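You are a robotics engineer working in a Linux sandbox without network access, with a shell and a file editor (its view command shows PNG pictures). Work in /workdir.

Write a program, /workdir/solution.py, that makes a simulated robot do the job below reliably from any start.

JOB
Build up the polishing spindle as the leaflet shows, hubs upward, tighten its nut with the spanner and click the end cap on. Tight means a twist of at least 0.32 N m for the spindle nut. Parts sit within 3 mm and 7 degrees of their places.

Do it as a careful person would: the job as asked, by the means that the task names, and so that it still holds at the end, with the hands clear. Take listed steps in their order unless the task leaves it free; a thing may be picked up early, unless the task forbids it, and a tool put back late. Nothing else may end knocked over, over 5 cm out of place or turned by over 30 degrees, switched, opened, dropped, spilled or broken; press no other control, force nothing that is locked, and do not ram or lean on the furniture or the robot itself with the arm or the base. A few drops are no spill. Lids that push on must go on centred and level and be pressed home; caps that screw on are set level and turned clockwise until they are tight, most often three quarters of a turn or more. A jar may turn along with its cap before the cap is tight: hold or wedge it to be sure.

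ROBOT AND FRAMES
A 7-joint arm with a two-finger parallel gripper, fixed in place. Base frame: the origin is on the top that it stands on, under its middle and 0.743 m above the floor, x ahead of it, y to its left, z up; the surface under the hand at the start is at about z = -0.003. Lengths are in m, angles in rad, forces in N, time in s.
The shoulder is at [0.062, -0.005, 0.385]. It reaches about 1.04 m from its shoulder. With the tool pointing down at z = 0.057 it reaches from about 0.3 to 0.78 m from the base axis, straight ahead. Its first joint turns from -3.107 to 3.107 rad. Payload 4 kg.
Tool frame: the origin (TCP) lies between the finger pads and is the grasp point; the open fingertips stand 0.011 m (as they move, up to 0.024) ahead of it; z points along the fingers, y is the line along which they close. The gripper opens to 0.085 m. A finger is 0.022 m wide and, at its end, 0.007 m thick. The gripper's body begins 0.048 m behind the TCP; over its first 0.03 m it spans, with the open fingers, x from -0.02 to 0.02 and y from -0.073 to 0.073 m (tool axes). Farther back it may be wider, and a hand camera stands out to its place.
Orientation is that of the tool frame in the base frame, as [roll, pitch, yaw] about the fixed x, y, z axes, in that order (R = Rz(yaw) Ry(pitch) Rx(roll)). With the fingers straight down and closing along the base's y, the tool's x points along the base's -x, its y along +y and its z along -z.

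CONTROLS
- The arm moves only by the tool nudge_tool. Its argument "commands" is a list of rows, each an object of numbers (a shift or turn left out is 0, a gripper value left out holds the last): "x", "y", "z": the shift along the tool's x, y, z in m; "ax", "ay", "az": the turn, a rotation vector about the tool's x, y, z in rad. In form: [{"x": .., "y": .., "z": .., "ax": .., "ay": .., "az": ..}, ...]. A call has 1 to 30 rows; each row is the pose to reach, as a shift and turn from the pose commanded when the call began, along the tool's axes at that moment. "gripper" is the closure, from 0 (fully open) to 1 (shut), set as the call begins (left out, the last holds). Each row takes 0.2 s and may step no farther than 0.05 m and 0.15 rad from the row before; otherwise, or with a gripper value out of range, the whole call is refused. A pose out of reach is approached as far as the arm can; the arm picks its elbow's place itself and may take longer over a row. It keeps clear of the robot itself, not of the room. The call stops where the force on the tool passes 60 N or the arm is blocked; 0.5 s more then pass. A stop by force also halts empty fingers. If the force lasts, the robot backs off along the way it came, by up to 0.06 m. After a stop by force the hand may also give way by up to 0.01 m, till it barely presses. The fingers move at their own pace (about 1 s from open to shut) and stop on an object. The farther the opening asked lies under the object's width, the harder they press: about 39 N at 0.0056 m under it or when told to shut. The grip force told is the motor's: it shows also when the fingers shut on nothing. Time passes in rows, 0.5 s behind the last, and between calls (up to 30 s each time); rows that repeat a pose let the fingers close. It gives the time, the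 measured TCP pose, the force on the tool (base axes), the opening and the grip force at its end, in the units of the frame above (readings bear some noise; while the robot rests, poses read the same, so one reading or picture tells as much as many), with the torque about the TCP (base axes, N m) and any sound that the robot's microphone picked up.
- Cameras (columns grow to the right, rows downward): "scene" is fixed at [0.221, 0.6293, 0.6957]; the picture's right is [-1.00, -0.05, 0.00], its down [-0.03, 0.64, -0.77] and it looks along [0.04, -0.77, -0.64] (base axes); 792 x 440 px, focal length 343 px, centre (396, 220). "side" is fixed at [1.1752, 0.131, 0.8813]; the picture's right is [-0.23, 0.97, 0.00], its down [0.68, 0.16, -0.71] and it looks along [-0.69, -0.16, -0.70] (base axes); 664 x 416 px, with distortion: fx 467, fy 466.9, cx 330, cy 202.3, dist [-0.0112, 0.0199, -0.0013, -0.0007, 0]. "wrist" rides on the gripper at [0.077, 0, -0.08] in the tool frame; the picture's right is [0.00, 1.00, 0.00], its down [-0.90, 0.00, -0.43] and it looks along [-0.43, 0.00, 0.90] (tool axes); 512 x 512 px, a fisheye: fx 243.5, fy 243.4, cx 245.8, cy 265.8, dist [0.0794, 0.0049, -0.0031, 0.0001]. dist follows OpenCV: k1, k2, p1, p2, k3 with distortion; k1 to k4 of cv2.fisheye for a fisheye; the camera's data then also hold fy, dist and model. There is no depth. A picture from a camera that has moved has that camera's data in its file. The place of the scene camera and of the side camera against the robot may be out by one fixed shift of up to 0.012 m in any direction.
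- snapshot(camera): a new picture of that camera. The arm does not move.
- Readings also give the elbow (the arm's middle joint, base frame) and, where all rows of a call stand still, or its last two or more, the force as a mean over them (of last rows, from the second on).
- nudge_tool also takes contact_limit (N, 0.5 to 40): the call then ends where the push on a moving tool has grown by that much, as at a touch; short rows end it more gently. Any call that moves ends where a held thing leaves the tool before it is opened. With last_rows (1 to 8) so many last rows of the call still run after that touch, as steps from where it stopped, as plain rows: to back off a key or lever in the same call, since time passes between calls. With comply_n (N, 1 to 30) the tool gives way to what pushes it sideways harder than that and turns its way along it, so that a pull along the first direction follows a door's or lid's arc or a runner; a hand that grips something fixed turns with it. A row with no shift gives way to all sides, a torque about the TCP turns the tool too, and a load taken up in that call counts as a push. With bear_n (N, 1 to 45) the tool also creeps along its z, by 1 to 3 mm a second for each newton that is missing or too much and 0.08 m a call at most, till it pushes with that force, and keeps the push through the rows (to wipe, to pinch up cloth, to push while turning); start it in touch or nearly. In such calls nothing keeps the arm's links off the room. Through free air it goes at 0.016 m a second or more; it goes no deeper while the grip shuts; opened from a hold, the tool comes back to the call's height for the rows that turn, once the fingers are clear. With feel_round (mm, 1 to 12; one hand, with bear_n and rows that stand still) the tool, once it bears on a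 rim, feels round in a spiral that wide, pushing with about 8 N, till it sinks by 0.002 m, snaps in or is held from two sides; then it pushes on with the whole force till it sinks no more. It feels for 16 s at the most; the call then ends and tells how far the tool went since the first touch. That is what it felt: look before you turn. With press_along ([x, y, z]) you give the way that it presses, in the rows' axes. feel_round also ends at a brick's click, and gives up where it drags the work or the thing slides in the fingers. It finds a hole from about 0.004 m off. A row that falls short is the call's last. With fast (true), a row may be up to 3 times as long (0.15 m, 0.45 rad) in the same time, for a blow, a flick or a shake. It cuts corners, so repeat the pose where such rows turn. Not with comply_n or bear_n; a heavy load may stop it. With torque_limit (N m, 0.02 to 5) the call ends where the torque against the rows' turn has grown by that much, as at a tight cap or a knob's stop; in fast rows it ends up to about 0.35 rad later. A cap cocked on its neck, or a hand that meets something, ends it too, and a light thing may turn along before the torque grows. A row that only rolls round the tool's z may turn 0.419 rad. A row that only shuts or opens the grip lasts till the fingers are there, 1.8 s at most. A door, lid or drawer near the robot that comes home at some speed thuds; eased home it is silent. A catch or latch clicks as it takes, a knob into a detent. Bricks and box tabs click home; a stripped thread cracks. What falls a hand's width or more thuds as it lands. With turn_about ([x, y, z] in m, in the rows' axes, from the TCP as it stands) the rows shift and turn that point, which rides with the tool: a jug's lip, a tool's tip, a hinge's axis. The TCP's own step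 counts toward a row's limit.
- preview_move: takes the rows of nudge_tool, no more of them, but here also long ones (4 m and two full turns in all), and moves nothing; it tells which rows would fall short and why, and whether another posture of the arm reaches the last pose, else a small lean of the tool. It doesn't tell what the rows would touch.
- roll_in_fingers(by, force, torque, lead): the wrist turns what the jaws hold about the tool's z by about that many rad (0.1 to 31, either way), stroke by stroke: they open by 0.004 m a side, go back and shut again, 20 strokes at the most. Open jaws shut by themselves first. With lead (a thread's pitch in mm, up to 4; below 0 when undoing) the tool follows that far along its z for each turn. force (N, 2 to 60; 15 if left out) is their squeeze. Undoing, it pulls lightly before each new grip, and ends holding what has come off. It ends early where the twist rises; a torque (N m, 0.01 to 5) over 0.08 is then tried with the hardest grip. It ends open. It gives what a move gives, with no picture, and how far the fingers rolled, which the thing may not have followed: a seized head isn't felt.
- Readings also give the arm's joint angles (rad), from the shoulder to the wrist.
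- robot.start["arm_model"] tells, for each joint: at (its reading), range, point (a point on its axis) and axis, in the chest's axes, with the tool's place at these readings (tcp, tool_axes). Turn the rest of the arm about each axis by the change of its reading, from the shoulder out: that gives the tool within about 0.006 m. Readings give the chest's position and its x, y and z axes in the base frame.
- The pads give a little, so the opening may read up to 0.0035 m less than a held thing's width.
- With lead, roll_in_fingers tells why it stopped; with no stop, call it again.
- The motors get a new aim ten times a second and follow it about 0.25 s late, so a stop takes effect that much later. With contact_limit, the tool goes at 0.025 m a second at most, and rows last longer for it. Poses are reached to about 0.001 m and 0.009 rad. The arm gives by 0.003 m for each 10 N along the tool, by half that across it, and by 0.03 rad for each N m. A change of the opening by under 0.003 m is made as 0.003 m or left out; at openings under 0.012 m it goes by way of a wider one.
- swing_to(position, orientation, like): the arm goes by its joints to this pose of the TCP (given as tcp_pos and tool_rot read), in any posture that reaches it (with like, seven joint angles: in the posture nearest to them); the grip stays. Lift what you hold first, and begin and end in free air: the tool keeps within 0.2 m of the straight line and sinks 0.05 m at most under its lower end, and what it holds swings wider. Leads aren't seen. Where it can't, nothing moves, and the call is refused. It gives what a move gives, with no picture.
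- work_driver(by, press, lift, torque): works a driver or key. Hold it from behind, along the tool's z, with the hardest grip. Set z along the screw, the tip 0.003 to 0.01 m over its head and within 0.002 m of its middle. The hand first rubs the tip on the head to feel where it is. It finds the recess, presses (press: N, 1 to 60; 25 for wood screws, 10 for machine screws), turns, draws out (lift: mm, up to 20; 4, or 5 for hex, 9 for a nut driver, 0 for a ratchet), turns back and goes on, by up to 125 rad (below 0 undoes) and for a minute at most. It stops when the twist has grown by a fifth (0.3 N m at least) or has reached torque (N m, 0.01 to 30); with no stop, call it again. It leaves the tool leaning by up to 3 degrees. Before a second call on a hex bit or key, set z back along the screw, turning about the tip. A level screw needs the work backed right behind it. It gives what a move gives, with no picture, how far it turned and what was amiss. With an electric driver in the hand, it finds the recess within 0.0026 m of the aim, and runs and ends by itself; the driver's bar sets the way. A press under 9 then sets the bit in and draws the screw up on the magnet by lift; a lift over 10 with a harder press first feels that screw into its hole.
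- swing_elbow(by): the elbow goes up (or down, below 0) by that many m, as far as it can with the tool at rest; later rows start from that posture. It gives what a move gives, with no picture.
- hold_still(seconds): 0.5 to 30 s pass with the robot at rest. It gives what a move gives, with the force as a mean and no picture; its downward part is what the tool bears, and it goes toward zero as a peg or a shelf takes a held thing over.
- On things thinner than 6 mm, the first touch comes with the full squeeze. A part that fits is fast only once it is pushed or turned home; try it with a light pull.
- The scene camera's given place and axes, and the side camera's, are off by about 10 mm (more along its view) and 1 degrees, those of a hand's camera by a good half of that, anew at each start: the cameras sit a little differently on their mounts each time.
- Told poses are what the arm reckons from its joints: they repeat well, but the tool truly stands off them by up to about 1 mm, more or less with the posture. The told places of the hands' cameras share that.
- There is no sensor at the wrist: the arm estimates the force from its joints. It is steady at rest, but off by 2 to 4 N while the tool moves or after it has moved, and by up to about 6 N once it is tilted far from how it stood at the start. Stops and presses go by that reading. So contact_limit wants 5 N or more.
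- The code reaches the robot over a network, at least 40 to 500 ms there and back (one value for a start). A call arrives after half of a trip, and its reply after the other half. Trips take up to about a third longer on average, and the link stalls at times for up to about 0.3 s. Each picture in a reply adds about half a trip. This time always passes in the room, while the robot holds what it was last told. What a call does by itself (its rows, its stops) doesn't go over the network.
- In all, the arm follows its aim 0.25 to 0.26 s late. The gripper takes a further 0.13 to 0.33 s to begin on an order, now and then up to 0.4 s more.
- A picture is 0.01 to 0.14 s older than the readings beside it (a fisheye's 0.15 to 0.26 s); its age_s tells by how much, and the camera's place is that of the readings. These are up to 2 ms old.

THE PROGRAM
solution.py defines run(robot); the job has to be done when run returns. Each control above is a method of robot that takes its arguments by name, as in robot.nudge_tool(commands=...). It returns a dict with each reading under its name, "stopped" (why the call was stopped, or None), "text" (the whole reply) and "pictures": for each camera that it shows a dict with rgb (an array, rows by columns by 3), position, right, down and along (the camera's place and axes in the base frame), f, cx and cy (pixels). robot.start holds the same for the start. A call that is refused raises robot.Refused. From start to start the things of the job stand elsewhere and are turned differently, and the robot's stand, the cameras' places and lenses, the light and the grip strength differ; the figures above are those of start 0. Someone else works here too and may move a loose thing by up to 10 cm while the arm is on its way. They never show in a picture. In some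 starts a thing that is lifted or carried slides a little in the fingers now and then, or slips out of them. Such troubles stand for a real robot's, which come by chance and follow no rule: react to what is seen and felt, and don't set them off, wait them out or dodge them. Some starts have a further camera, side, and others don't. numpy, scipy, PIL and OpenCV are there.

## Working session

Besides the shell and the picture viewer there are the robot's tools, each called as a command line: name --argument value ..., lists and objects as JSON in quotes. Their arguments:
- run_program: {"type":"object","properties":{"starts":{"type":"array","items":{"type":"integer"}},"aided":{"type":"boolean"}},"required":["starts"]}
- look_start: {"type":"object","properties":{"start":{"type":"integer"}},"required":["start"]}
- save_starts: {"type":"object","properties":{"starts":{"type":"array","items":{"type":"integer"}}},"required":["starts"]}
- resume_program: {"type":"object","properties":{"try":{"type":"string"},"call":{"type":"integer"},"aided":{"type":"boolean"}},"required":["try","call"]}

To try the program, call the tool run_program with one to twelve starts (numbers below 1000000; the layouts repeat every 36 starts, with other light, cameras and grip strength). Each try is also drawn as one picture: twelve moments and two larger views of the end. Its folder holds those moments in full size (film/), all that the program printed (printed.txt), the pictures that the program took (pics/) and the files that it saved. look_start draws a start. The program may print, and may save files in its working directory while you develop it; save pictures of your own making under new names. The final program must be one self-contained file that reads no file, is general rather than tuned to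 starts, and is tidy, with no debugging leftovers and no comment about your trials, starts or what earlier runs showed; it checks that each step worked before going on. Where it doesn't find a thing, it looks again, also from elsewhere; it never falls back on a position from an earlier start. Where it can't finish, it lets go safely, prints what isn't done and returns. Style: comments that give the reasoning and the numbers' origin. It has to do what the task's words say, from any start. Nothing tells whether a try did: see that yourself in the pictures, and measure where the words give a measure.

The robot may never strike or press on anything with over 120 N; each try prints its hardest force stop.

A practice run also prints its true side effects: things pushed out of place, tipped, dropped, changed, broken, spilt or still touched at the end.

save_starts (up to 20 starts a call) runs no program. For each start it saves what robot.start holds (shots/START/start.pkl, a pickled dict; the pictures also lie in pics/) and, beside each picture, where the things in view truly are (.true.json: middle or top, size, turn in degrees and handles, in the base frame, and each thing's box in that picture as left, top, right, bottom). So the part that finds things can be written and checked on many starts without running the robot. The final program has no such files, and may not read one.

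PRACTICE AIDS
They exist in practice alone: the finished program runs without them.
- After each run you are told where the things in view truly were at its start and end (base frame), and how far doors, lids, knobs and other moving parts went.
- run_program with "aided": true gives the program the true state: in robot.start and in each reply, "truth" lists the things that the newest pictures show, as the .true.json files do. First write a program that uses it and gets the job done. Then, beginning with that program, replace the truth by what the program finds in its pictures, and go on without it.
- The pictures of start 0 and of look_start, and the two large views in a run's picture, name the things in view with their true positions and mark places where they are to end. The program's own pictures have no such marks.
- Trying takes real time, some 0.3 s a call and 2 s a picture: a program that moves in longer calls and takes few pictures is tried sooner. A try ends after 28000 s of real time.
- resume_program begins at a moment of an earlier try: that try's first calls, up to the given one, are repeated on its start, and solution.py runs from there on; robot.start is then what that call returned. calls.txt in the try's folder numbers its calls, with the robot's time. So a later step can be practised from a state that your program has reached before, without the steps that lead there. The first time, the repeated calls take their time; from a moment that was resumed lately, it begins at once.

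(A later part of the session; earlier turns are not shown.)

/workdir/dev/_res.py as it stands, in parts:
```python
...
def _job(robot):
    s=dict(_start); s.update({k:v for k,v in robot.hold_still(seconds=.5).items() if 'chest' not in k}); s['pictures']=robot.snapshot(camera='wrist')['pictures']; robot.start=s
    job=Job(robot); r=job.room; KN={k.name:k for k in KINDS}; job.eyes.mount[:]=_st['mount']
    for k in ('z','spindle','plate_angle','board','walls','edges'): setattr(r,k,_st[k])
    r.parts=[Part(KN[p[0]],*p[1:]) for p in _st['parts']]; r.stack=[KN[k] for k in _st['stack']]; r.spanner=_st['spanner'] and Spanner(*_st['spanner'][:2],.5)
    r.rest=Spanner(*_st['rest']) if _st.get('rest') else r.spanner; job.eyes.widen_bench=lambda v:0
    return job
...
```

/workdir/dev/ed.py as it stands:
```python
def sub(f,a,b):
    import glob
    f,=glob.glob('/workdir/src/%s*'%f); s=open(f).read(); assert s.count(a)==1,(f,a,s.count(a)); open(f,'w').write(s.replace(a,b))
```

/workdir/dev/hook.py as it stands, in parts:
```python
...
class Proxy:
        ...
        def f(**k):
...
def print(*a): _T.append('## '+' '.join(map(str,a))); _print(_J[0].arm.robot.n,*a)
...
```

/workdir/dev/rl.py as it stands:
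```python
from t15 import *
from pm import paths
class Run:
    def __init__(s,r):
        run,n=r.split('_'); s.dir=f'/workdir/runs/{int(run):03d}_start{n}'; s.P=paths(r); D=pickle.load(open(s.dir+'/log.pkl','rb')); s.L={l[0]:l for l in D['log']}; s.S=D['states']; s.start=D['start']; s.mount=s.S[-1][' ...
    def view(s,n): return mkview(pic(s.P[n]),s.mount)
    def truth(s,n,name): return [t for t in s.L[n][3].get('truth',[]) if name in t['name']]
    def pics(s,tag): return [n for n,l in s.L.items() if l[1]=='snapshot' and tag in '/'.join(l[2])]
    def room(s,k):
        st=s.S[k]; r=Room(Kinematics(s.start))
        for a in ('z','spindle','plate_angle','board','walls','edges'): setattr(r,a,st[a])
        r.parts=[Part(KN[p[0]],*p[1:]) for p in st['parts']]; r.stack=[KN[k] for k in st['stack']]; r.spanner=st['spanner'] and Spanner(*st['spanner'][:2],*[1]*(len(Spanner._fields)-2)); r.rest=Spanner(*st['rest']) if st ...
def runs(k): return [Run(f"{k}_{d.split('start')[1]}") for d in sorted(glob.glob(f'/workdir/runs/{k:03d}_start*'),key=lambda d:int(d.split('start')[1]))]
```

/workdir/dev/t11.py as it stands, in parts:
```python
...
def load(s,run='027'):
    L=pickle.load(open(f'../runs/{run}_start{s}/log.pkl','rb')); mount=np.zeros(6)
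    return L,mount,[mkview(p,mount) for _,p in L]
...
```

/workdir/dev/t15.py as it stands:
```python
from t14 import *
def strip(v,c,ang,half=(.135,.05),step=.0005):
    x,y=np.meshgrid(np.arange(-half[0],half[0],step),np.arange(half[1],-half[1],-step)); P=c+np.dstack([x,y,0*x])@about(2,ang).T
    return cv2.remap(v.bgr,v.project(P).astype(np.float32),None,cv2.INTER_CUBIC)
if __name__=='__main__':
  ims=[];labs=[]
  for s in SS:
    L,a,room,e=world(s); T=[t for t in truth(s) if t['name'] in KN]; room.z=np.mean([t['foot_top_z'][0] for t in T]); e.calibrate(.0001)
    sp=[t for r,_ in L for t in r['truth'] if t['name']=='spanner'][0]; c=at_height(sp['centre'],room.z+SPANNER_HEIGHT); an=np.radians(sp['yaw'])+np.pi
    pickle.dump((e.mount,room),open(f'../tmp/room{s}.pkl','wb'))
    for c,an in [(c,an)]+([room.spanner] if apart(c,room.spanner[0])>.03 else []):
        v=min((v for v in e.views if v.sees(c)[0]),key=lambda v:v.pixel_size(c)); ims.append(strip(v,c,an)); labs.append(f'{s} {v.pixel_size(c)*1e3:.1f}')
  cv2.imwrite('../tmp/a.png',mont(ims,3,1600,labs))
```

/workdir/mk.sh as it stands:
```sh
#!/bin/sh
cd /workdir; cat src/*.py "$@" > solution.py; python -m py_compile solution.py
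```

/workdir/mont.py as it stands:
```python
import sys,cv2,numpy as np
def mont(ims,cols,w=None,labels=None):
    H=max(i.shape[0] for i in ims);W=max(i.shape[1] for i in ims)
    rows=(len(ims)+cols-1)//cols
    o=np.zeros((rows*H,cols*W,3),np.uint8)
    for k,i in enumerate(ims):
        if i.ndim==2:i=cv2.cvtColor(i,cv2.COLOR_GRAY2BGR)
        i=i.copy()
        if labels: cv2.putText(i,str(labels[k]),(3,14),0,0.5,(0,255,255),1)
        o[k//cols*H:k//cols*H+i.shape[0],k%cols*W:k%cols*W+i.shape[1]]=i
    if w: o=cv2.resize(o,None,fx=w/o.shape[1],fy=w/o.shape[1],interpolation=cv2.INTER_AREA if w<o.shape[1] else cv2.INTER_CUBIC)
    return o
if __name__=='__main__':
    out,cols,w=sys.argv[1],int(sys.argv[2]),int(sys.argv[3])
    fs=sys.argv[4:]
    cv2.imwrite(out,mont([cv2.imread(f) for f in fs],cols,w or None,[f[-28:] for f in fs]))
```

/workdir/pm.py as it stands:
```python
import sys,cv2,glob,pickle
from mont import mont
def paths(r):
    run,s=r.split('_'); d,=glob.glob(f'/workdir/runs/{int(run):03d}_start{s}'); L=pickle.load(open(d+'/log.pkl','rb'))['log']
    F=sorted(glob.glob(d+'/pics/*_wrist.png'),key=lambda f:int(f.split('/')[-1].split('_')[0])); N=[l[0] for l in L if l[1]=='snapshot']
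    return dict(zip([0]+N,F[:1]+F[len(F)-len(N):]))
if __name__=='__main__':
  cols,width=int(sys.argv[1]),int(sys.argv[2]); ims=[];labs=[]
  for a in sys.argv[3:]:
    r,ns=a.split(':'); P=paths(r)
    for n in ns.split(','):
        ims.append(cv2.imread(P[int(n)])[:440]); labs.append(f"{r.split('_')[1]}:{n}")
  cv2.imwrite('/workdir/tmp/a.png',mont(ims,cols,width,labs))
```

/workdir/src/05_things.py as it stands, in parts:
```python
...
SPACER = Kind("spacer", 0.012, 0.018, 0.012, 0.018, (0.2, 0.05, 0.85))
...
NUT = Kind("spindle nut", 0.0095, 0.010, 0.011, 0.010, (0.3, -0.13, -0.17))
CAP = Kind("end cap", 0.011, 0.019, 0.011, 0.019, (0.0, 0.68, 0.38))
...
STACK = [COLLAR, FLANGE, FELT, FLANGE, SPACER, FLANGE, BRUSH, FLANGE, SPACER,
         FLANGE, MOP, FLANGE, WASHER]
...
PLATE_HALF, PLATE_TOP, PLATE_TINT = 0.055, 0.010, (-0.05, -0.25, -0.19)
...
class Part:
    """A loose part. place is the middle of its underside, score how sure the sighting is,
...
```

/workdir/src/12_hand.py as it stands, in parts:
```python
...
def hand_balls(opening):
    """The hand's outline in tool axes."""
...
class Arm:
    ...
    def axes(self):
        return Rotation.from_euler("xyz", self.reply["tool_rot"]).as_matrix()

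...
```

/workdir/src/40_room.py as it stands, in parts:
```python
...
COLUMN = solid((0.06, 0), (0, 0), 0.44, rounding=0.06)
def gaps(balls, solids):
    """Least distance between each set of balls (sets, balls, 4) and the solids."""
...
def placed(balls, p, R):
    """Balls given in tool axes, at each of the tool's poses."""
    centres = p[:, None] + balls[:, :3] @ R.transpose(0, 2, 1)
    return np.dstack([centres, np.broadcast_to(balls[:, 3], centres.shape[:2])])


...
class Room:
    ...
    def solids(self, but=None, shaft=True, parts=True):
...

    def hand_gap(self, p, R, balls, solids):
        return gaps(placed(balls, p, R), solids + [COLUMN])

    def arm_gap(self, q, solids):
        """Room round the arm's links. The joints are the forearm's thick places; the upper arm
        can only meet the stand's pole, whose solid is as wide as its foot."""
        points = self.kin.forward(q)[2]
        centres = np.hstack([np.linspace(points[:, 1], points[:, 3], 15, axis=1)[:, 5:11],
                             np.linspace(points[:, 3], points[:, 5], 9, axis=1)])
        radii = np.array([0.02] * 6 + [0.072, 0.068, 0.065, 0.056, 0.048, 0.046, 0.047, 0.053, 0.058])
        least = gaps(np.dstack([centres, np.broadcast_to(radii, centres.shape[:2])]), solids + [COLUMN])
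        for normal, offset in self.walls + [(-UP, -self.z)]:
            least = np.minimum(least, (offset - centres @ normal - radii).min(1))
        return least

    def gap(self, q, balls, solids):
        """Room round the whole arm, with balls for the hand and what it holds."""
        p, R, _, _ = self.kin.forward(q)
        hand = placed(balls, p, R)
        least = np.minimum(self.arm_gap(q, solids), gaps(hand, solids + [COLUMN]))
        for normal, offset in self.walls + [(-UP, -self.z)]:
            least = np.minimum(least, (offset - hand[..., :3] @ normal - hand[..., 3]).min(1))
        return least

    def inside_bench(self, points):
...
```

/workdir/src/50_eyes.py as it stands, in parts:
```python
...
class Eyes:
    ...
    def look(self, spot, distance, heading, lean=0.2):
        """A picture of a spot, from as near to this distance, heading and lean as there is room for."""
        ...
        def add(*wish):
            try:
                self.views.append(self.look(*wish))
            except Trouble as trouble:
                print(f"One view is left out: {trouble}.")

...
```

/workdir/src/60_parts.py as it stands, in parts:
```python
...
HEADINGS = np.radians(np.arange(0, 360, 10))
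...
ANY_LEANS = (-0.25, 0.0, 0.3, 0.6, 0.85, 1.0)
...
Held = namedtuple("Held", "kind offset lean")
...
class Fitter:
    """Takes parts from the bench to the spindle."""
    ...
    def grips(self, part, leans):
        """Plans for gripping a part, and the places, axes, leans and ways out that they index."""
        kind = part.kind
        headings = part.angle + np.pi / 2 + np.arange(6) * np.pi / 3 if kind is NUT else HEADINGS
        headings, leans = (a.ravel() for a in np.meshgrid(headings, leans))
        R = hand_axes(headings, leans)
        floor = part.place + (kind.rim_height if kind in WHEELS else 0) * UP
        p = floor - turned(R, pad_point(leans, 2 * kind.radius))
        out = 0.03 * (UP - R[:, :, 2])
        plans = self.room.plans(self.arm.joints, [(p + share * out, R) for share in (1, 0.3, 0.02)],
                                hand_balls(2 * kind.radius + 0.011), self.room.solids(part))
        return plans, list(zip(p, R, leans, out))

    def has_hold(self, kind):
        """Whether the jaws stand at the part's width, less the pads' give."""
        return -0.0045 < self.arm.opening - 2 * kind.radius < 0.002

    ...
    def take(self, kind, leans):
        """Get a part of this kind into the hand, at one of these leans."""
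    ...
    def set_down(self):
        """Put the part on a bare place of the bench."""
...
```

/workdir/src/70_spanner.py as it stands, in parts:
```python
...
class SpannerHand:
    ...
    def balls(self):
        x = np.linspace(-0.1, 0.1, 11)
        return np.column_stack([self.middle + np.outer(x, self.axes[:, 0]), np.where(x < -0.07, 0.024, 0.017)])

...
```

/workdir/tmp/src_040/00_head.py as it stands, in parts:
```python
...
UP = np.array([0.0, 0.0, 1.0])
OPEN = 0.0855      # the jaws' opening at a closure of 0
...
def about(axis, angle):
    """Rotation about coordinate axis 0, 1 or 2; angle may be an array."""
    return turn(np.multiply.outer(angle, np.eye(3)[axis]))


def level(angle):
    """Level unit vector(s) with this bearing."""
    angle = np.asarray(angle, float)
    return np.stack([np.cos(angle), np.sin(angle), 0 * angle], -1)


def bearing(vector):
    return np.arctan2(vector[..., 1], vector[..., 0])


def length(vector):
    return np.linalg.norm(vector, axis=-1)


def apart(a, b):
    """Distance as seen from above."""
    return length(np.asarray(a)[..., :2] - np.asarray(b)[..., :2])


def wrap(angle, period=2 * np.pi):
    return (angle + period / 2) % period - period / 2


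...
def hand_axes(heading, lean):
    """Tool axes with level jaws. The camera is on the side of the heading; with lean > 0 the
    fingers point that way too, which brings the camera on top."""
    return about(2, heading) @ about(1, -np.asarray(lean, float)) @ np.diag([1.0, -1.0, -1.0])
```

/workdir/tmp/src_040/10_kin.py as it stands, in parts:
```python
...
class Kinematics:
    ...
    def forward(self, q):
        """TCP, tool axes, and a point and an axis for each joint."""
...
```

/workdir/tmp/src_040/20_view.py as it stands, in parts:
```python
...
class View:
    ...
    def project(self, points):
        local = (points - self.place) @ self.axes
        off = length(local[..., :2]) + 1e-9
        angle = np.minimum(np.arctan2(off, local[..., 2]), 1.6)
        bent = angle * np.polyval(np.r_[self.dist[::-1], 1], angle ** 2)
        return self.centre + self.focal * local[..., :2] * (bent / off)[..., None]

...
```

```bash
cd /workdir/dev; cat > t75.py <<'E'
from rl import *
import sys
r=Run(sys.argv[1]); room=r.room(-1); S=room.solids(); kin=room.kin
for n,l in r.L.items():
    if 'swing' in l[2] and (l[3]['stopped'] or length(np.array(l[3]['wrist_force']))>12):
        q0=np.array(r.L[n-1][3].get('joint angles') or r.L[n-2][3]['joint angles']); q1=np.array(l[3]['joint angles'])
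        print(n,l[1],l[2][-4:],(l[3]['stopped'] or '')[:110],l[3]['wrist_force'],'\n  from',q0,'to',q1,'like',np.round(l[4].get('like',0),2),'\n  tcp',kin.forward(q0[None])[0][0],l[3]['tcp_pos'],np.round(l[4].get('position',0),3),'gap',room.gap(np.array([q0,q1]),hand_balls(OPEN),S))
E
python t75.py 42_114
```

```text
246 swing_to ['carry', 'travel', 'swing', 'swing_toward'] the held thing left the tool; the commanded pose is now the measured one [-0.9, -1.7, -2.2] 
  from [ 0.852  1.171 -0.19   1.66  -2.786 -1.276 -0.072] to [ 0.775  1.093 -0.129  1.583 -2.707 -1.386  0.113] like [ 0.46  0.76  0.    1.46 -2.45 -1.58  0.69] 
  tcp [0.2472 0.1697 0.0692] [0.3292, 0.1525, 0.1125] [ 0.501 -0.001  0.31 ] gap [0.0466 0.0548]
336 swing_to ['look', 'travel', 'swing', 'swing_toward'] the force on the tool passed its limit at 60 N (the readings are from after the stop); the commanded pose is n [-1.5, -0.3, -0.2] 
  from [-2.953 -1.602  0.384  2.435  2.745 -0.902 -0.616] to [-2.873  0.115  0.555  2.311  2.255 -0.627 -1.194] like [-2.75  0.43  0.61  2.23  2.36 -0.59 -1.51] 
  tcp [-0.0369 -0.0464  0.5746] [-0.3046, -0.0378, 0.2971] [-0.304 -0.022  0.203] gap [ 0.0611 -0.029 ]
525 swing_to ['look', 'travel', 'swing', 'swing_toward']  [28.9, 12.4, 9.9] 
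  from [-2.393 -0.335  0.548  2.325  0.101  1.011  0.084] to [-2.751  0.115  0.607  2.206 -0.494  0.691  1.358] like [-2.7   0.2   0.61  2.1  -0.39  0.79  1.19] 
  tcp [-0.1354 -0.0287  0.3385] [-0.2945, -0.0168, 0.2993] [-0.303 -0.023  0.293] gap [ 0.042  -0.0279]
725 swing_to ['look', 'travel', 'swing', 'swing_toward']  [15.4, 5.5, 0.4] 
  from [-0.948  0.255 -0.202  1.923  0.209  0.955 -0.859] to [-1.36   0.063  0.147  2.36   0.696  1.162 -2.443] like [-1.54  0.08  0.    2.33  0.69  1.17 -2.43] 
  tcp [ 0.2967 -0.2858  0.3075] [-0.1108, -0.1634, 0.3339] [-0.115 -0.165  0.333] gap [ 0.0315 -0.0162]
919 swing_to ['look', 'travel', 'swing', 'swing_toward'] the force on the tool passed its limit at 60 N (the readings are from after the stop); the commanded pose is n [-1.4, -2.1, 0.0] 
  from [-1.573 -0.698 -0.513  2.316 -2.546 -1.384  1.283] to [-2.037 -0.312 -0.028  2.239 -2.62  -1.103  1.627] like [-2.26 -0.22  0.    2.22 -2.65 -1.01  1.72] 
  tcp [-0.0396 -0.1381  0.4798] [-0.1543, -0.1334, 0.4035] [-0.192 -0.111  0.385] gap [ 0.0285 -0.0159]
1058 swing_to ['look', 'travel', 'swing', 'swing_toward'] the arm was blocked (forearm on something outside); the commanded pose is now the measured one [1.2, -1.4, 3.0] 
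  from [ 2.335 -1.025  0.258  2.346  1.133  0.771 -0.826] to [ 1.751 -1.038  0.571  2.316  0.384  0.565 -0.187] like [ 2.86 -1.33 -0.3   2.31  1.03  1.58 -0.82] 
  tcp [0.1485 0.2972 0.5981] [0.2468, 0.2312, 0.5511] [0.162 0.196 0.593] gap [ 0.052  -0.0156]
1165 swing_to ['look', 'travel', 'swing', 'swing_toward'] the force on the tool passed its limit at 69 N (the readings are from after the stop); the commanded pose is n [4.2, 7.2, 6.4] 
  from [-0.705  0.927 -0.443  0.826 -2.513 -1.25   2.164] to [-0.949  1.312 -0.641  0.33  -2.328 -1.466  2.121] like [-1.05  1.34 -0.6   0.45 -2.38 -1.32  2.13] 
  tcp [ 0.6306 -0.4296  0.31  ] [0.5028, -0.6104, 0.1947] [ 0.468 -0.636  0.143] gap [ 0.042 -0.007]
```

```bash
cd /workdir/dev; ls ../runs | sed 's/_start.*//' | uniq -c | awk '$1>2{printf "%s:%s ",$2,$1}'; echo; cat > t76.py <<'E'
import glob,pickle,re,collections,numpy as np
C=collections.Counter(); N=0; Q=[]
for d in sorted(glob.glob('/workdir/runs/*/log.pkl')):
    D=pickle.load(open(d,'rb')); T=open(d.replace('log.pkl','trace.txt')).read()
    if 'look the bench over' not in T: continue
    N+=1
    s=re.findall(r'## Trying to (?:put on the )?(.*?)(?: \(step \d+\))?: it slipped',T); C.update(s)
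    odd=set()
    for l in D['log']:
        if l[1]=='snapshot':
            for t in l[3].get('truth',[]):
                if t['name'] not in('spanner','leaflet') and t.get('tilt',0)>30 and t['centre'][2]<.04: odd.add((t['name'],round(t['tilt'],-1)))
        if l[1]=='swing_to' and int(d.split('/')[3][:3])>=35 and l[0]<800: Q.append(l[4]['like']+['sweep' in T])
    if odd: print(d.split('/')[3],odd)
print(N,C); Q=np.array(Q); print(len(Q),np.percentile(Q[:,1],[0,.1,1,2,5,10]),np.percentile(np.abs(Q[:,0]),[90,95,99,99.9]))
E
python t76.py; cat ../src/10_kin.py
```

```text
008:3 027:8 030:12 035:12 037:12 040:12 042:12 
# ---------------------------------------------------------------- the arm

class Kinematics:
    """The arm as robot.start describes it. All methods take stacks of postures or poses."""

    def __init__(self, start):
        model = start["arm_model"]
        chest, axes = np.array(start["chest position"]), np.array(start["chest axes"])
        self.at, self.range = np.array(model["at"]), np.array(model["range"])
        self.points = np.array(model["point"]) @ axes + chest
        self.axes = np.array(model["axis"]) @ axes
        self.axes /= length(self.axes)[:, None]
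        self.tcp = np.array(model["tcp"]) @ axes + chest
        self.tool = turn(turn_vector((np.array(model["tool_axes"]) @ axes).T))
        self.shoulder = at_height(self.points[0], self.points[1, 2])
        self.upper = length(self.points[3] - self.points[1])
        self.fore = length(self.points[5] - self.points[3])
        self.hand = length(self.tcp - self.points[5])

    def forward(self, q):
        """TCP, tool axes, and a point and an axis for each joint."""
        R, shift = np.tile(np.eye(3), (len(q), 1, 1)), np.zeros((len(q), 3))
        points, axes = [], []
        for point, axis, change in zip(self.points, self.axes, (q - self.at).T):
            points.append(R @ point + shift)
            axes.append(R @ axis)
            R = R @ turn(np.outer(change, axis))
            shift = points[-1] - R @ point
        return R @ self.tcp + shift, R @ self.tool, np.stack(points, 1), np.stack(axes, 1)

    def follow(self, q, p, R):
        """The postures nearest to q that reach the poses, and which of them are usable."""
        q = q.copy()
        for _ in range(10):
            tcp, tool, points, axes = self.forward(q)
            error = np.hstack([p - tcp, 0.3 * turn_vector(R @ tool.transpose(0, 2, 1))])
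            if np.abs(error).max() < 1e-4:
                break
            Jt = np.dstack([np.cross(axes, tcp[:, None] - points), 0.3 * axes])
            damped = Jt.transpose(0, 2, 1) @ Jt + 1e-4 * np.eye(6)
            step = (Jt @ np.linalg.solve(damped, error[..., None]))[..., 0]
            q += step / np.maximum(1, np.abs(step).max(1) / 0.4)[:, None]
        # The margin to the joint ends leaves room for corrections made on the spot.
        inside = (q > self.range[:, 0] + 0.07) & (q < self.range[:, 1] - 0.07)
        return q, (length(error) < 1e-3) & inside.all(1)

    def postures(self, p, R, wrist, swivel):
        """Elbow-up postures for the poses. wrist (+1 or -1) is the sign of the wrist's bend, and
        swivel the upper arm's twist, which brings the elbow out to one side."""
        reach = p - self.hand * R[:, :, 2] - self.shoulder
        a, b = self.upper, self.fore
        q = np.zeros((len(p), 7))
        q[:, 2] = swivel
        q[:, 3] = np.arccos(np.clip((length(reach) ** 2 - a * a - b * b) / (2 * a * b), -1, 0.999))
        bend = about(2, -swivel) @ about(1, q[:, 3])
        bent = a * UP + b * bend @ UP
        q[:, 1] = (np.arccos(np.clip(reach[:, 2] / np.hypot(bent[:, 0], bent[:, 2]), -1, 1))
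                   - np.arctan2(bent[:, 0], bent[:, 2]))
        q[:, 0] = wrap(bearing(reach) - bearing(turned(about(1, q[:, 1]), bent)))
        forearm = about(2, q[:, 0]) @ about(1, q[:, 1]) @ bend
        rest = forearm.transpose(0, 2, 1) @ R @ np.diag([-1.0, -1.0, 1.0])
        q[:, 4] = -np.arctan2(wrist * rest[:, 1, 2], wrist * rest[:, 0, 2])
        q[:, 5] = wrist * np.arccos(np.clip(rest[:, 2, 2], -1, 1))
        q[:, 6] = -np.arctan2(wrist * rest[:, 2, 1], -wrist * rest[:, 2, 0])
        return self.follow(q, p, R)

Traceback (most recent call last):
  File "/workdir/dev/t76.py", line 4, in <module>
    D=pickle.load(open(d,'rb')); T=open(d.replace('log.pkl','trace.txt')).read()
                                   ~~~~^^^^^^^^^^^^^^^^^^^^^^^^^^^^^^^^^^
FileNotFoundError: [Errno 2] No such file or directory: '/workdir/runs/004_start0/trace.txt'
```

```bash
cd /workdir/dev; sed -i "s#runs/\*/log.pkl#runs/0[2-9]*/log.pkl#; s#^    D=pickle.load#    if int(d.split('/')[3][:3])<27: continue\n    D=pickle.load#" t76.py; python t76.py
```

```text
Traceback (most recent call last):
  File "/workdir/dev/t76.py", line 5, in <module>
    D=pickle.load(open(d,'rb')); T=open(d.replace('log.pkl','trace.txt')).read()
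                                   ~~~~^^^^^^^^^^^^^^^^^^^^^^^^^^^^^^^^^^
FileNotFoundError: [Errno 2] No such file or directory: '/workdir/runs/027_start1/trace.txt'
```

```bash
cd /workdir/dev; sed -i "s#<27: continue#<30: continue#" t76.py; python t76.py
```

```text
042_start114 {('spacer', 90)}
60 Counter({'flange': 16, 'brush wheel': 6, 'tighten the nut and put the spanner back': 5, 'felt wheel': 5, 'shaft collar': 3, 'spacer': 3, 'run the nut down': 3, 'mop wheel': 2, 'tighten the nut': 2, 'thrust washer': 2})
6310 [-1.880377   -1.5849684  -0.36031931 -0.13319862  0.05619928  0.24776804] [1.33437115 1.54456422 2.13607284 2.94050048]
```

```bash
cd /workdir/dev; cat > t77.py <<'E'
from rl import *
r=Run('42_114'); c=np.array([.219,.13,.009]); L=[]
for n in r.pics('look'):
    if n>247:
        l=r.L[n][3]; t=[t for t in r.truth(n,'spacer') if t['centre'][2]<.02]
        if t: L.append((length(np.array(l['tcp_pos'])-c),n,t[0]))
print(L[0],L[-1]); L.sort(key=lambda x:x[0]); T=[]
for d,n,t in L[:24:2]:
    v=r.view(n); p=pic(r.P[n]); uv=v.project(c); 
    im=cv2.getRectSubPix(np.asarray(p['rgb']),(64,64),tuple(map(float,uv))); im=cv2.resize(im,(200,200),interpolation=cv2.INTER_CUBIC); cv2.putText(im,f"{n} {length(v.place-c):.2f}",(2,14),0,.5,(255,255,255)); T.append(im)
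cv2.imwrite('/workdir/tmp/a.png',np.vstack([np.hstack(T[:6]),np.hstack(T[6:12])])[...,::-1])
E
python t77.py
```

```text
Traceback (most recent call last):
  File "/workdir/dev/t77.py", line 6, in <module>
    if t: L.append((length(np.array(l['tcp_pos'])-c),n,t[0]))
                                    ~^^^^^^^^^^^
KeyError: 'tcp_pos'
```

View /workdir/tmp/a.png

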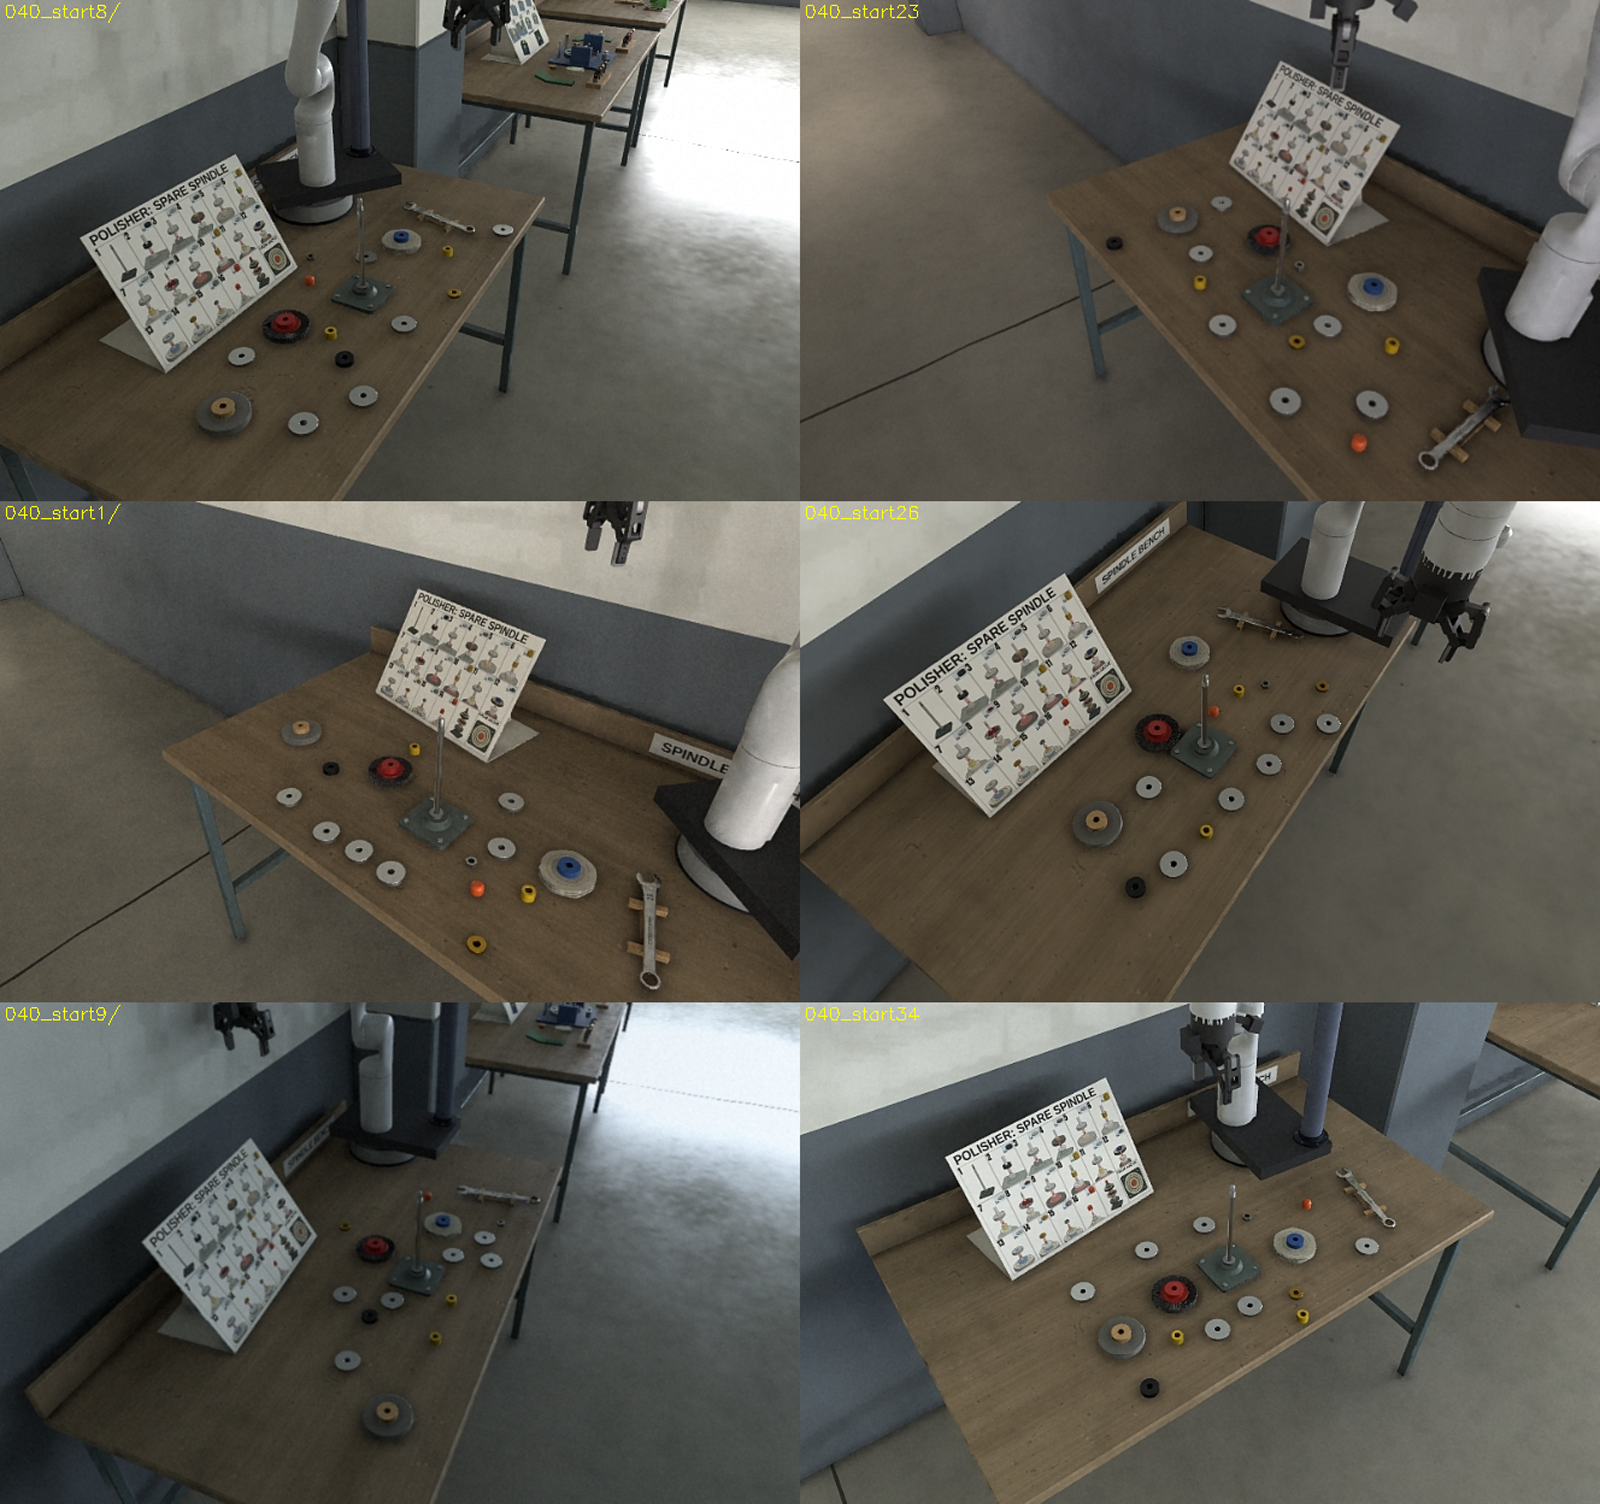

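```bash
cd /workdir/dev; sed -i "s/l=r.L\[n\]\[3\];/l=r.L[n-1][3];/" t77.py; python t77.py
```

```text
(np.float64(0.21003104532425676), 250, {'name': 'spacer', 'centre': [0.219, 0.13, 0.009], 'size': [0.024, 0.023, 0.018], 'yaw': -166.0, 'tilt': 90, 'foot_top_z': [-0.007, 0.025]}) (np.float64(0.6851561792759371), 1163, {'name': 'spacer', 'centre': [0.219, 0.13, 0.009], 'size': [0.024, 0.023, 0.018], 'yaw': -166.0, 'tilt': 90, 'foot_top_z': [-0.007, 0.025]})
```

View /workdir/tmp/a.png

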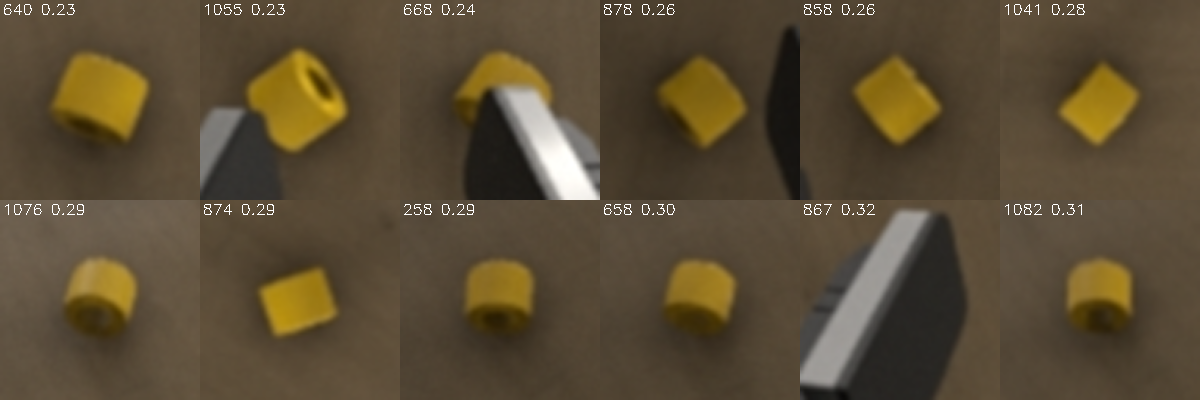

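```bash
cd /workdir/dev; cat > t78.py <<'E'
from rl import *
import types
r=Run('42_125'); room=r.room(-1); print([(p.kind.name,p.place,round(p.angle,2),round(p.score,2)) for p in room.parts],room.spindle,room.plate_angle)
part=[p for p in room.parts if p.kind is NUT][0]; print((part.place-room.spindle)@about(2,room.plate_angle), np.degrees(part.angle-room.plate_angle))
arm=types.SimpleNamespace(joints=r.S[-1]['joints']); f=Fitter(arm,room,None)
pl,ch=f.grips(part,ANY_LEANS); print(len(pl))
p=np.array([c[0] for c in ch]); R=np.array([c[1] for c in ch])
print((room.hand_gap(p,R,hand_balls(.03),room.solids(part)).reshape(-1,6)*1e3).round(1))
print([ (p[0],p[1],p[2]) for p in r.S[-2]['parts']])
v=r.view(345); im=cv2.getRectSubPix(np.asarray(pic(r.P[345])['rgb']),(240,240),tuple(map(float,v.project(part.place)))); cv2.imwrite('/workdir/tmp/a.png',cv2.resize(im,(480,480))[...,::-1])
E
python t78.py
```

```text
[('end cap', array([ 0.502 , -0.1699, -0.0091]), 0.0, np.float64(0.72)), ('spindle nut', array([ 0.4613, -0.0499, -0.0091]), np.float64(0.87), np.float64(0.72))] [ 0.5338 -0.0826 -0.0091] -0.027857301364424127
[-0.0733  0.0306  0.    ] 51.59610579680553
0
[[ -3.1  -2.5 -14.4 -43.  -37.2 -13. ]
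 [-13.6 -13.6 -13.6 -18.  -15.  -13.6]
 [-43.  -37.5 -15.  -18.  -15.  -15. ]
 [-43.  -34.   -7.7  -4.   -2.3 -15. ]
 [-43.  -20.2  -5.   -1.5  -0.2 -13. ]
 [-43.  -14.1  -5.   -0.9   1.2 -13. ]]
[('spindle nut', array([ 0.4592, -0.0506, -0.0091]), np.float64(0.8726646259971648)), ('end cap', array([ 0.502 , -0.1699, -0.0091]), 0.0)]
```

View /workdir/tmp/a.png

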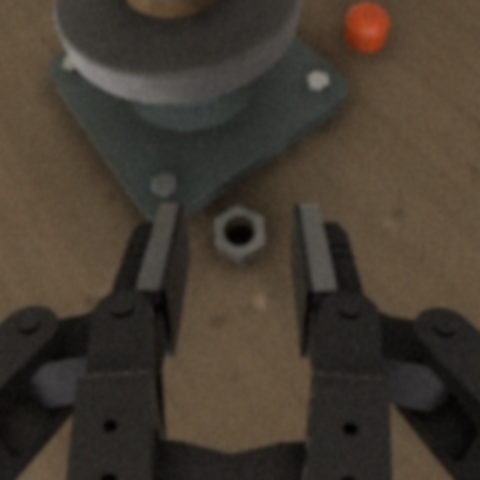

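```bash
cd /workdir/dev; cat > e42.py <<'E'
from ed import sub
sub('60','''        headings = part.angle + np.pi / 2 + np.arange(6) * np.pi / 3 if kind is NUT else HEADINGS
        headings, leans = (a.ravel() for a in np.meshgrid(headings, leans))
        R = hand_axes(headings, leans)
''','''        turns, leans = (a.ravel() for a in np.meshgrid(HEADINGS, leans))
        R = hand_axes(part.angle + np.pi / 2 + turns, leans)
        cost = 12 * np.abs(wrap(turns, np.pi / 3)) * (kind is NUT)      # a nut is best held by its flats
''')
sub('60','''hand_balls(2 * kind.radius + 0.011), self.room.solids(part))''','''hand_balls(2 * kind.radius + 0.011), self.room.solids(part), cost)''')
sub('60','''        """Whether the jaws stand at the part's width, less the pads' give."""
        return -0.0045 < self.arm.opening - 2 * kind.radius < 0.002''','''        """Whether the jaws stand at the part's width, less the pads' give or plus a nut's corners."""
        return -0.0045 < self.arm.opening - 2 * kind.radius < 0.004''')
sub('40','''    def hand_gap(self, p, R, balls, solids):
        return gaps(placed(balls, p, R), solids + [COLUMN])
''','''    def clearance(self, balls, solids, floor=True):
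        """Least distance of each set of balls from the solids, the walls and, if asked, the bench."""
        planes = self.walls + [(-UP, -self.z)] * floor
        return np.min([gaps(balls, solids + [COLUMN])]
                      + [(offset - balls[..., :3] @ normal - balls[..., 3]).min(1) for normal, offset in planes], 0)

    def hand_gap(self, p, R, balls, solids):
        return self.clearance(placed(balls, p, R), solids, floor=False)
''')
sub('40','''        least = gaps(np.dstack([centres, np.broadcast_to(radii, centres.shape[:2])]), solids + [COLUMN])
        for normal, offset in self.walls + [(-UP, -self.z)]:
            least = np.minimum(least, (offset - centres @ normal - radii).min(1))
        return least
''','''        return self.clearance(np.dstack([centres, np.broadcast_to(radii, centres.shape[:2])]), solids)
''')
sub('40','''        hand = placed(balls, p, R)
        least = np.minimum(self.arm_gap(q, solids), gaps(hand, solids + [COLUMN]))
        for normal, offset in self.walls + [(-UP, -self.z)]:
            least = np.minimum(least, (offset - hand[..., :3] @ normal - hand[..., 3]).min(1))
        return least
''','''        return np.minimum(self.arm_gap(q, solids), self.clearance(placed(balls, p, R), solids))
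''')
sub('10','''        self.at, self.range = np.array(model["at"]), np.array(model["range"])
''','''        self.at, self.range = np.array(model["at"]), np.array(model["range"])
        # The arm is not to turn round to its stand's pole, nor lean back toward it.
        self.range[0], self.range[1, 0] = (-2.4, 2.4), -0.45
''')
E
python e42.py; cat > t79.py <<'E'
from rl import *
import types
from multiprocessing import Pool
def job(name):
    r=Run(name); room=r.room(1); room.stack=list(STACK); room.parts=[]; rng=np.random.default_rng(len(name)+int(name.split('_')[1]))
    arm=types.SimpleNamespace(joints=r.S[1]['joints']); f=Fitter(arm,room,None); out=[]
    for k in range(8):
        d=rng.uniform(.018,.035); a=room.plate_angle+k*np.pi/2
        part=Part(CAP,room.spindle+about(2,a)@[PLATE_HALF+d,rng.uniform(-.055,.055),0]); room.parts=[part]
        pl,ch=f.grips(part,ANY_LEANS); g=max([p.gap for p in pl],default=0)
        out.append(g)
        if g<.003: print(name,round(d,3),'rel',round(np.degrees(wrap(a-bearing(room.spindle)))),'r %.2f'%apart(room.spindle,room.kin.shoulder),round(g,4))
    return out
if __name__=='__main__':
    G=np.ravel(Pool(2).map(job,[r.name for r in runs(40)+runs(42)])); print(len(G),(G<.001).mean(),(G<.003).mean())
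E
python t79.py
```

```text
40_11 0.02 rel 61 r 0.52 0.0022
40_11 0.019 rel -29 r 0.52 0
40_19 0.024 rel 11 r 0.48 0
40_32 0.019 rel 55 r 0.50 0.0024
40_35 0.019 rel -108 r 0.49 0.0028
40_1 0.019 rel -119 r 0.51 0.0027
40_8 0.024 rel -138 r 0.39 0.0021
40_8 0.02 rel -138 r 0.39 0
40_22 0.02 rel 41 r 0.43 0.0025
40_22 0.018 rel -139 r 0.43 0.0014
42_8 0.024 rel -138 r 0.39 0.0021
42_8 0.02 rel -138 r 0.39 0
42_122 0.027 rel -30 r 0.57 0.0027
192 0.020833333333333332 0.06770833333333333
```

```bash
cd /workdir/dev; cat > t80.py <<'E'
from rl import *
T=[]
for name in ('42_110','42_112','42_115','42_122'):
    r=Run(name)
    for n in r.pics('pick')[-1:]+r.pics('carry')[-1:]:
        t=r.truth(n,'end cap')
        if not t: continue
        c=np.array(t[0]['centre']); v=r.view(n); uv=v.project(c); print(t[0]['size'],t[0]['foot_top_z'],np.degrees(np.arccos((v.place-c)[2]/length(v.place-c))))
        im=cv2.getRectSubPix(np.asarray(pic(r.P[n])['rgb']),(80,80),tuple(map(float,uv))); T.append(cv2.resize(im,(200,200),interpolation=cv2.INTER_CUBIC))
B=[]
for r in runs(42):
    for n in r.pics(''):
        for t in r.truth(n,'end cap'):
            c=np.array(t['centre']); l=r.L[n-1][3]; cam=np.array(l['tcp_pos'])+Rotation.from_euler('xyz',l['tool_rot']).apply([.077,0,-.08]); d=cam-c
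            if length(d)<.2: B.append((d[2]/length(d),r,n,c))
B.sort(key=lambda b:b[0])
for _,r,n,c in B[:4]:
    v=r.view(n); im=cv2.getRectSubPix(np.asarray(pic(r.P[n])['rgb']),(60,60),tuple(map(float,v.project(c)))); T.append(cv2.resize(im,(200,200),interpolation=cv2.INTER_CUBIC))
T=T[-12:]
cv2.imwrite('/workdir/tmp/a.png',np.vstack([np.hstack(T[:6]),np.hstack(T[6:12])])[...,::-1])
E
python t80.py
```

```text
[0.022, 0.022, 0.019] [-0.005, 0.014] 25.431703008631896
[0.022, 0.022, 0.019] [0.263, 0.282] 39.110861747701136
[0.022, 0.022, 0.019] [0.0, 0.019] 26.067809054893193
[0.022, 0.022, 0.019] [0.268, 0.287] 38.62746380681697
[0.022, 0.022, 0.019] [-0.006, 0.013] 25.052942715264525
[0.022, 0.022, 0.019] [0.261, 0.28] 35.43056612899286
[0.022, 0.022, 0.019] [0.0, 0.019] 26.973911247740517
[0.022, 0.022, 0.019] [0.268, 0.287] 38.59359136280975
```

View /workdir/tmp/a.png

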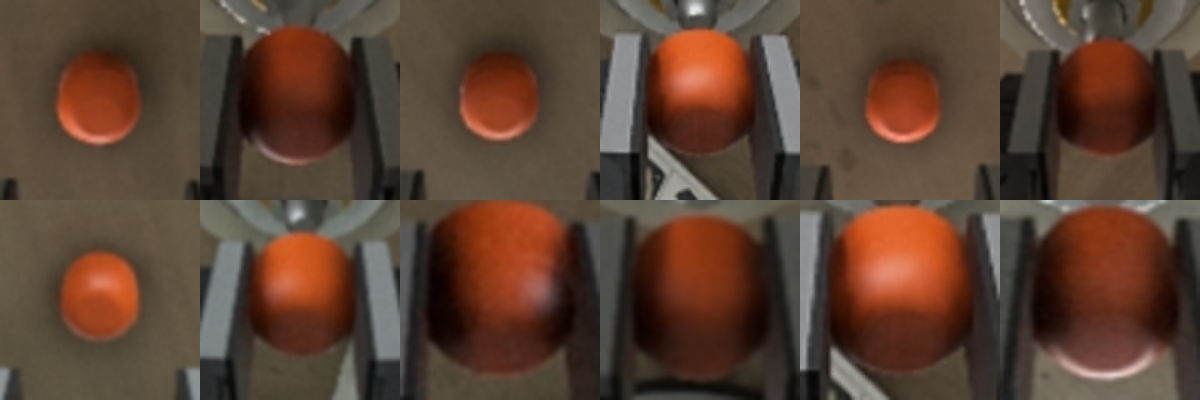

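```bash
cd /workdir/dev; python res.py 42_110 1; cat > x1.py <<'E'

def _topple(job,kind):
    f,arm,room=job.fitter,job.arm,job.room
    f.take(kind,[0.92]); R=arm.aim_axes; h=level(bearing(R[:,2]))
    off=f.held.offset+(kind.height/2*UP+0.0147*h)@R
    f.held=Held(kind,off,0.92-np.pi/2); part=f.set_down()
    print(kind.name,'at',part.place,'top toward',np.degrees(bearing(arm.axes[:,2])))
    return part
def _run(robot):
    job=_job(robot); job.eyes.note=lambda v:0
    for kind in (CAP,SPACER,NUT):
        part=_topple(job,kind)
        for d,h,l in ((.3,0,.2),(.3,1.2,.2),(.17,0,.45),(.17,1.3,.2),(.17,-1.3,.2),(.17,2.5,.45)):
            job.eyes.look(part.place,d,bearing(part.place)+h,l)
E
cd ..; ./mk.sh dev/hook.py dev/_res.py dev/x1.py
```

```text
/workdir/runs/042_start110 call 50 []
```

resume_program --try "042_start110" --call 50 --aided true

```text
start 110: the program ran to its end; ended at 386 s after 121 calls; force stops 0; side effects: none; picture: runs/043_start110/film.png
truly, at the start (base frame, m): shaft collar middle [0.764, -0.058, 0.001], turned -32.0 degrees; flange middle [0.578, -0.039, 0.0], turned 40.0 degrees; felt wheel middle [0.842, -0.139, 0.009], turned 134.0 degrees; flange middle [0.362, -0.075, 0.0], turned -23.0 degrees; spacer middle [0.597, 0.128, 0.004], turned 99.0 degrees; flange middle [0.454, -0.138, 0.0], turned 130.0 degrees; brush wheel middle [0.676, -0.228, 0.009], turned -33.0 degrees; flange middle [0.389, 0.199, 0.0], turned -136.0 degrees; spacer middle [0.589, 0.058, 0.004], turned -167.0 degrees; flange middle [0.649, 0.023, 0.0], turned -125.0 degrees; mop wheel middle [0.29, 0.085, 0.009], turned -81.0 degrees; flange middle [0.535, -0.151, 0.0], turned 48.0 degrees; thrust washer middle [0.476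, 0.17, -0.001], turned -18.0 degrees; spindle nut middle [0.389, 0.287, 0.0], turned -45.0 degrees; end cap middle [0.56, 0.095, 0.005], turned 34.0 degrees
truly, at the end (base frame, m): shaft collar middle [0.764, -0.058, 0.001], turned -32.0 degrees; flange middle [0.578, -0.039, 0.0], turned 40.0 degrees; felt wheel middle [0.842, -0.139, 0.009], turned 134.0 degrees; flange middle [0.362, -0.075, 0.0], turned -23.0 degrees; spacer middle [0.666, -0.091, 0.007], turned 0.0 degrees; flange middle [0.454, -0.138, 0.0], turned 130.0 degrees; brush wheel middle [0.676, -0.228, 0.009], turned -33.0 degrees; flange middle [0.389, 0.199, 0.0], turned -136.0 degrees; spacer middle [0.589, 0.058, 0.004], turned -167.0 degrees; flange middle [0.649, 0.023, 0.0], turned -125.0 degrees; mop wheel middle [0.29, 0.085, 0.009], turned -81.0 degrees; flange middle [0.535, -0.151, 0.0], turned 48.0 degrees; thrust washer middle [0.476, 0.17, -0.001], turned -18.0 degrees; spindle nut middle [0.35, 0.287, 0.005], turned 24.0 degrees; end cap middle [0.519, 0.107, 0.006], turned -159.0 degrees; spanner rest middle [0.22, 0.308, 0.001], turned -111.0 degrees
22 end cap at [ 0.5196  0.1103 -0.0042] top toward -69.66923369696887
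63 spacer at [ 0.6696 -0.0897 -0.0042] top toward -89.9497650311167
101 spindle nut at [ 0.3446  0.2853 -0.0042] top toward -69.95363909848344
```

```bash
cd /workdir/dev; cat ../pm.py | head -12; ls ../runs/043_start110/pics | head -50 | tr '\n' ' '; cat t15.py | head -20
```

```text
import sys,cv2,glob,pickle
from mont import mont
def paths(r):
    run,s=r.split('_'); d,=glob.glob(f'/workdir/runs/{int(run):03d}_start{s}'); L=pickle.load(open(d+'/log.pkl','rb'))['log']
    F=sorted(glob.glob(d+'/pics/*_wrist.png'),key=lambda f:int(f.split('/')[-1].split('_')[0])); N=[l[0] for l in L if l[1]=='snapshot']
    return dict(zip([0]+N,F[:1]+F[len(F)-len(N):]))
if __name__=='__main__':
  cols,width=int(sys.argv[1]),int(sys.argv[2]); ims=[];labs=[]
  for a in sys.argv[3:]:
    r,ns=a.split(':'); P=paths(r)
    for n in ns.split(','):
        ims.append(cv2.imread(P[int(n)])[:440]); labs.append(f"{r.split('_')[1]}:{n}")
066_wrist.json 066_wrist.png 068_wrist.json 068_wrist.png 075_wrist.json 075_wrist.png 088_wrist.json 088_wrist.png 098_wrist.json 098_wrist.png 101_wrist.json 101_wrist.png 105_wrist.json 105_wrist.png 109_wrist.json 109_wrist.png 113_wrist.json 113_wrist.png 118_wrist.json 118_wrist.png 122_wrist.json 122_wrist.png 134_wrist.json 134_wrist.png 142_wrist.json 142_wrist.png 146_wrist.json 146_wrist.png 149_wrist.json 149_wrist.png 152_wrist.json 152_wrist.png 156_wrist.json 156_wrist.png 160_wrist.json 160_wrist.png 165_wrist.json 165_wrist.png 177_wrist.json 177_wrist.png 184_wrist.json 184_wrist.png 188_wrist.json 188_wrist.png 191_wrist.json 191_wrist.png 194_wrist.json 194_wrist.png 198_wrist.json 198_wrist.png from t14 import *
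def strip(v,c,ang,half=(.135,.05),step=.0005):
    x,y=np.meshgrid(np.arange(-half[0],half[0],step),np.arange(half[1],-half[1],-step)); P=c+np.dstack([x,y,0*x])@about(2,ang).T
    return cv2.remap(v.bgr,v.project(P).astype(np.float32),None,cv2.INTER_CUBIC)
if __name__=='__main__':
  ims=[];labs=[]
  for s in SS:
    L,a,room,e=world(s); T=[t for t in truth(s) if t['name'] in KN]; room.z=np.mean([t['foot_top_z'][0] for t in T]); e.calibrate(.0001)
    sp=[t for r,_ in L for t in r['truth'] if t['name']=='spanner'][0]; c=at_height(sp['centre'],room.z+SPANNER_HEIGHT); an=np.radians(sp['yaw'])+np.pi
    pickle.dump((e.mount,room),open(f'../tmp/room{s}.pkl','wb'))
    for c,an in [(c,an)]+([room.spanner] if apart(c,room.spanner[0])>.03 else []):
        v=min((v for v in e.views if v.sees(c)[0]),key=lambda v:v.pixel_size(c)); ims.append(strip(v,c,an)); labs.append(f'{s} {v.pixel_size(c)*1e3:.1f}')
  cv2.imwrite('../tmp/a.png',mont(ims,3,1600,labs))
```

```bash
cd /workdir/dev; sed -i "s/s.S=D\['states'\];/s.S=D['states'] or pickle.load(open(f'\/workdir\/runs\/042_start{n}\/log.pkl','rb'))['states'][:2];/" rl.py; cat > t81.py <<'E'
from rl import *
r=Run('43_110'); T=[]
for k,n in enumerate(r.pics('look')):
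    t=max(r.truth(n,['end cap','spacer','spindle nut'][k//6]),key=lambda t:t['tilt']); c=np.array(t['centre']); v=r.view(n)
    if k%6==0: print(t)
    im=cv2.getRectSubPix(np.asarray(pic(r.P[n])['rgb']),(64,64),tuple(map(float,v.project(c)))); T.append(cv2.resize(im,(170,170),interpolation=cv2.INTER_CUBIC))
cv2.imwrite('/workdir/tmp/a.png',np.vstack([np.hstack(T[i:i+6]) for i in (0,6,12)])[...,::-1])
E
python t81.py
```

```text
{'name': 'end cap', 'centre': [0.519, 0.107, 0.006], 'size': [0.022, 0.022, 0.019], 'yaw': -159.0, 'tilt': 90, 'foot_top_z': [-0.009, 0.022]}
{'name': 'spacer', 'centre': [0.666, -0.091, 0.007], 'size': [0.024, 0.023, 0.018], 'yaw': 0.0, 'tilt': 90, 'foot_top_z': [-0.008, 0.022]}
{'name': 'spindle nut', 'centre': [0.35, 0.287, 0.005], 'size': [0.019, 0.022, 0.01], 'yaw': 24.0, 'tilt': 90, 'foot_top_z': [-0.005, 0.014]}
```

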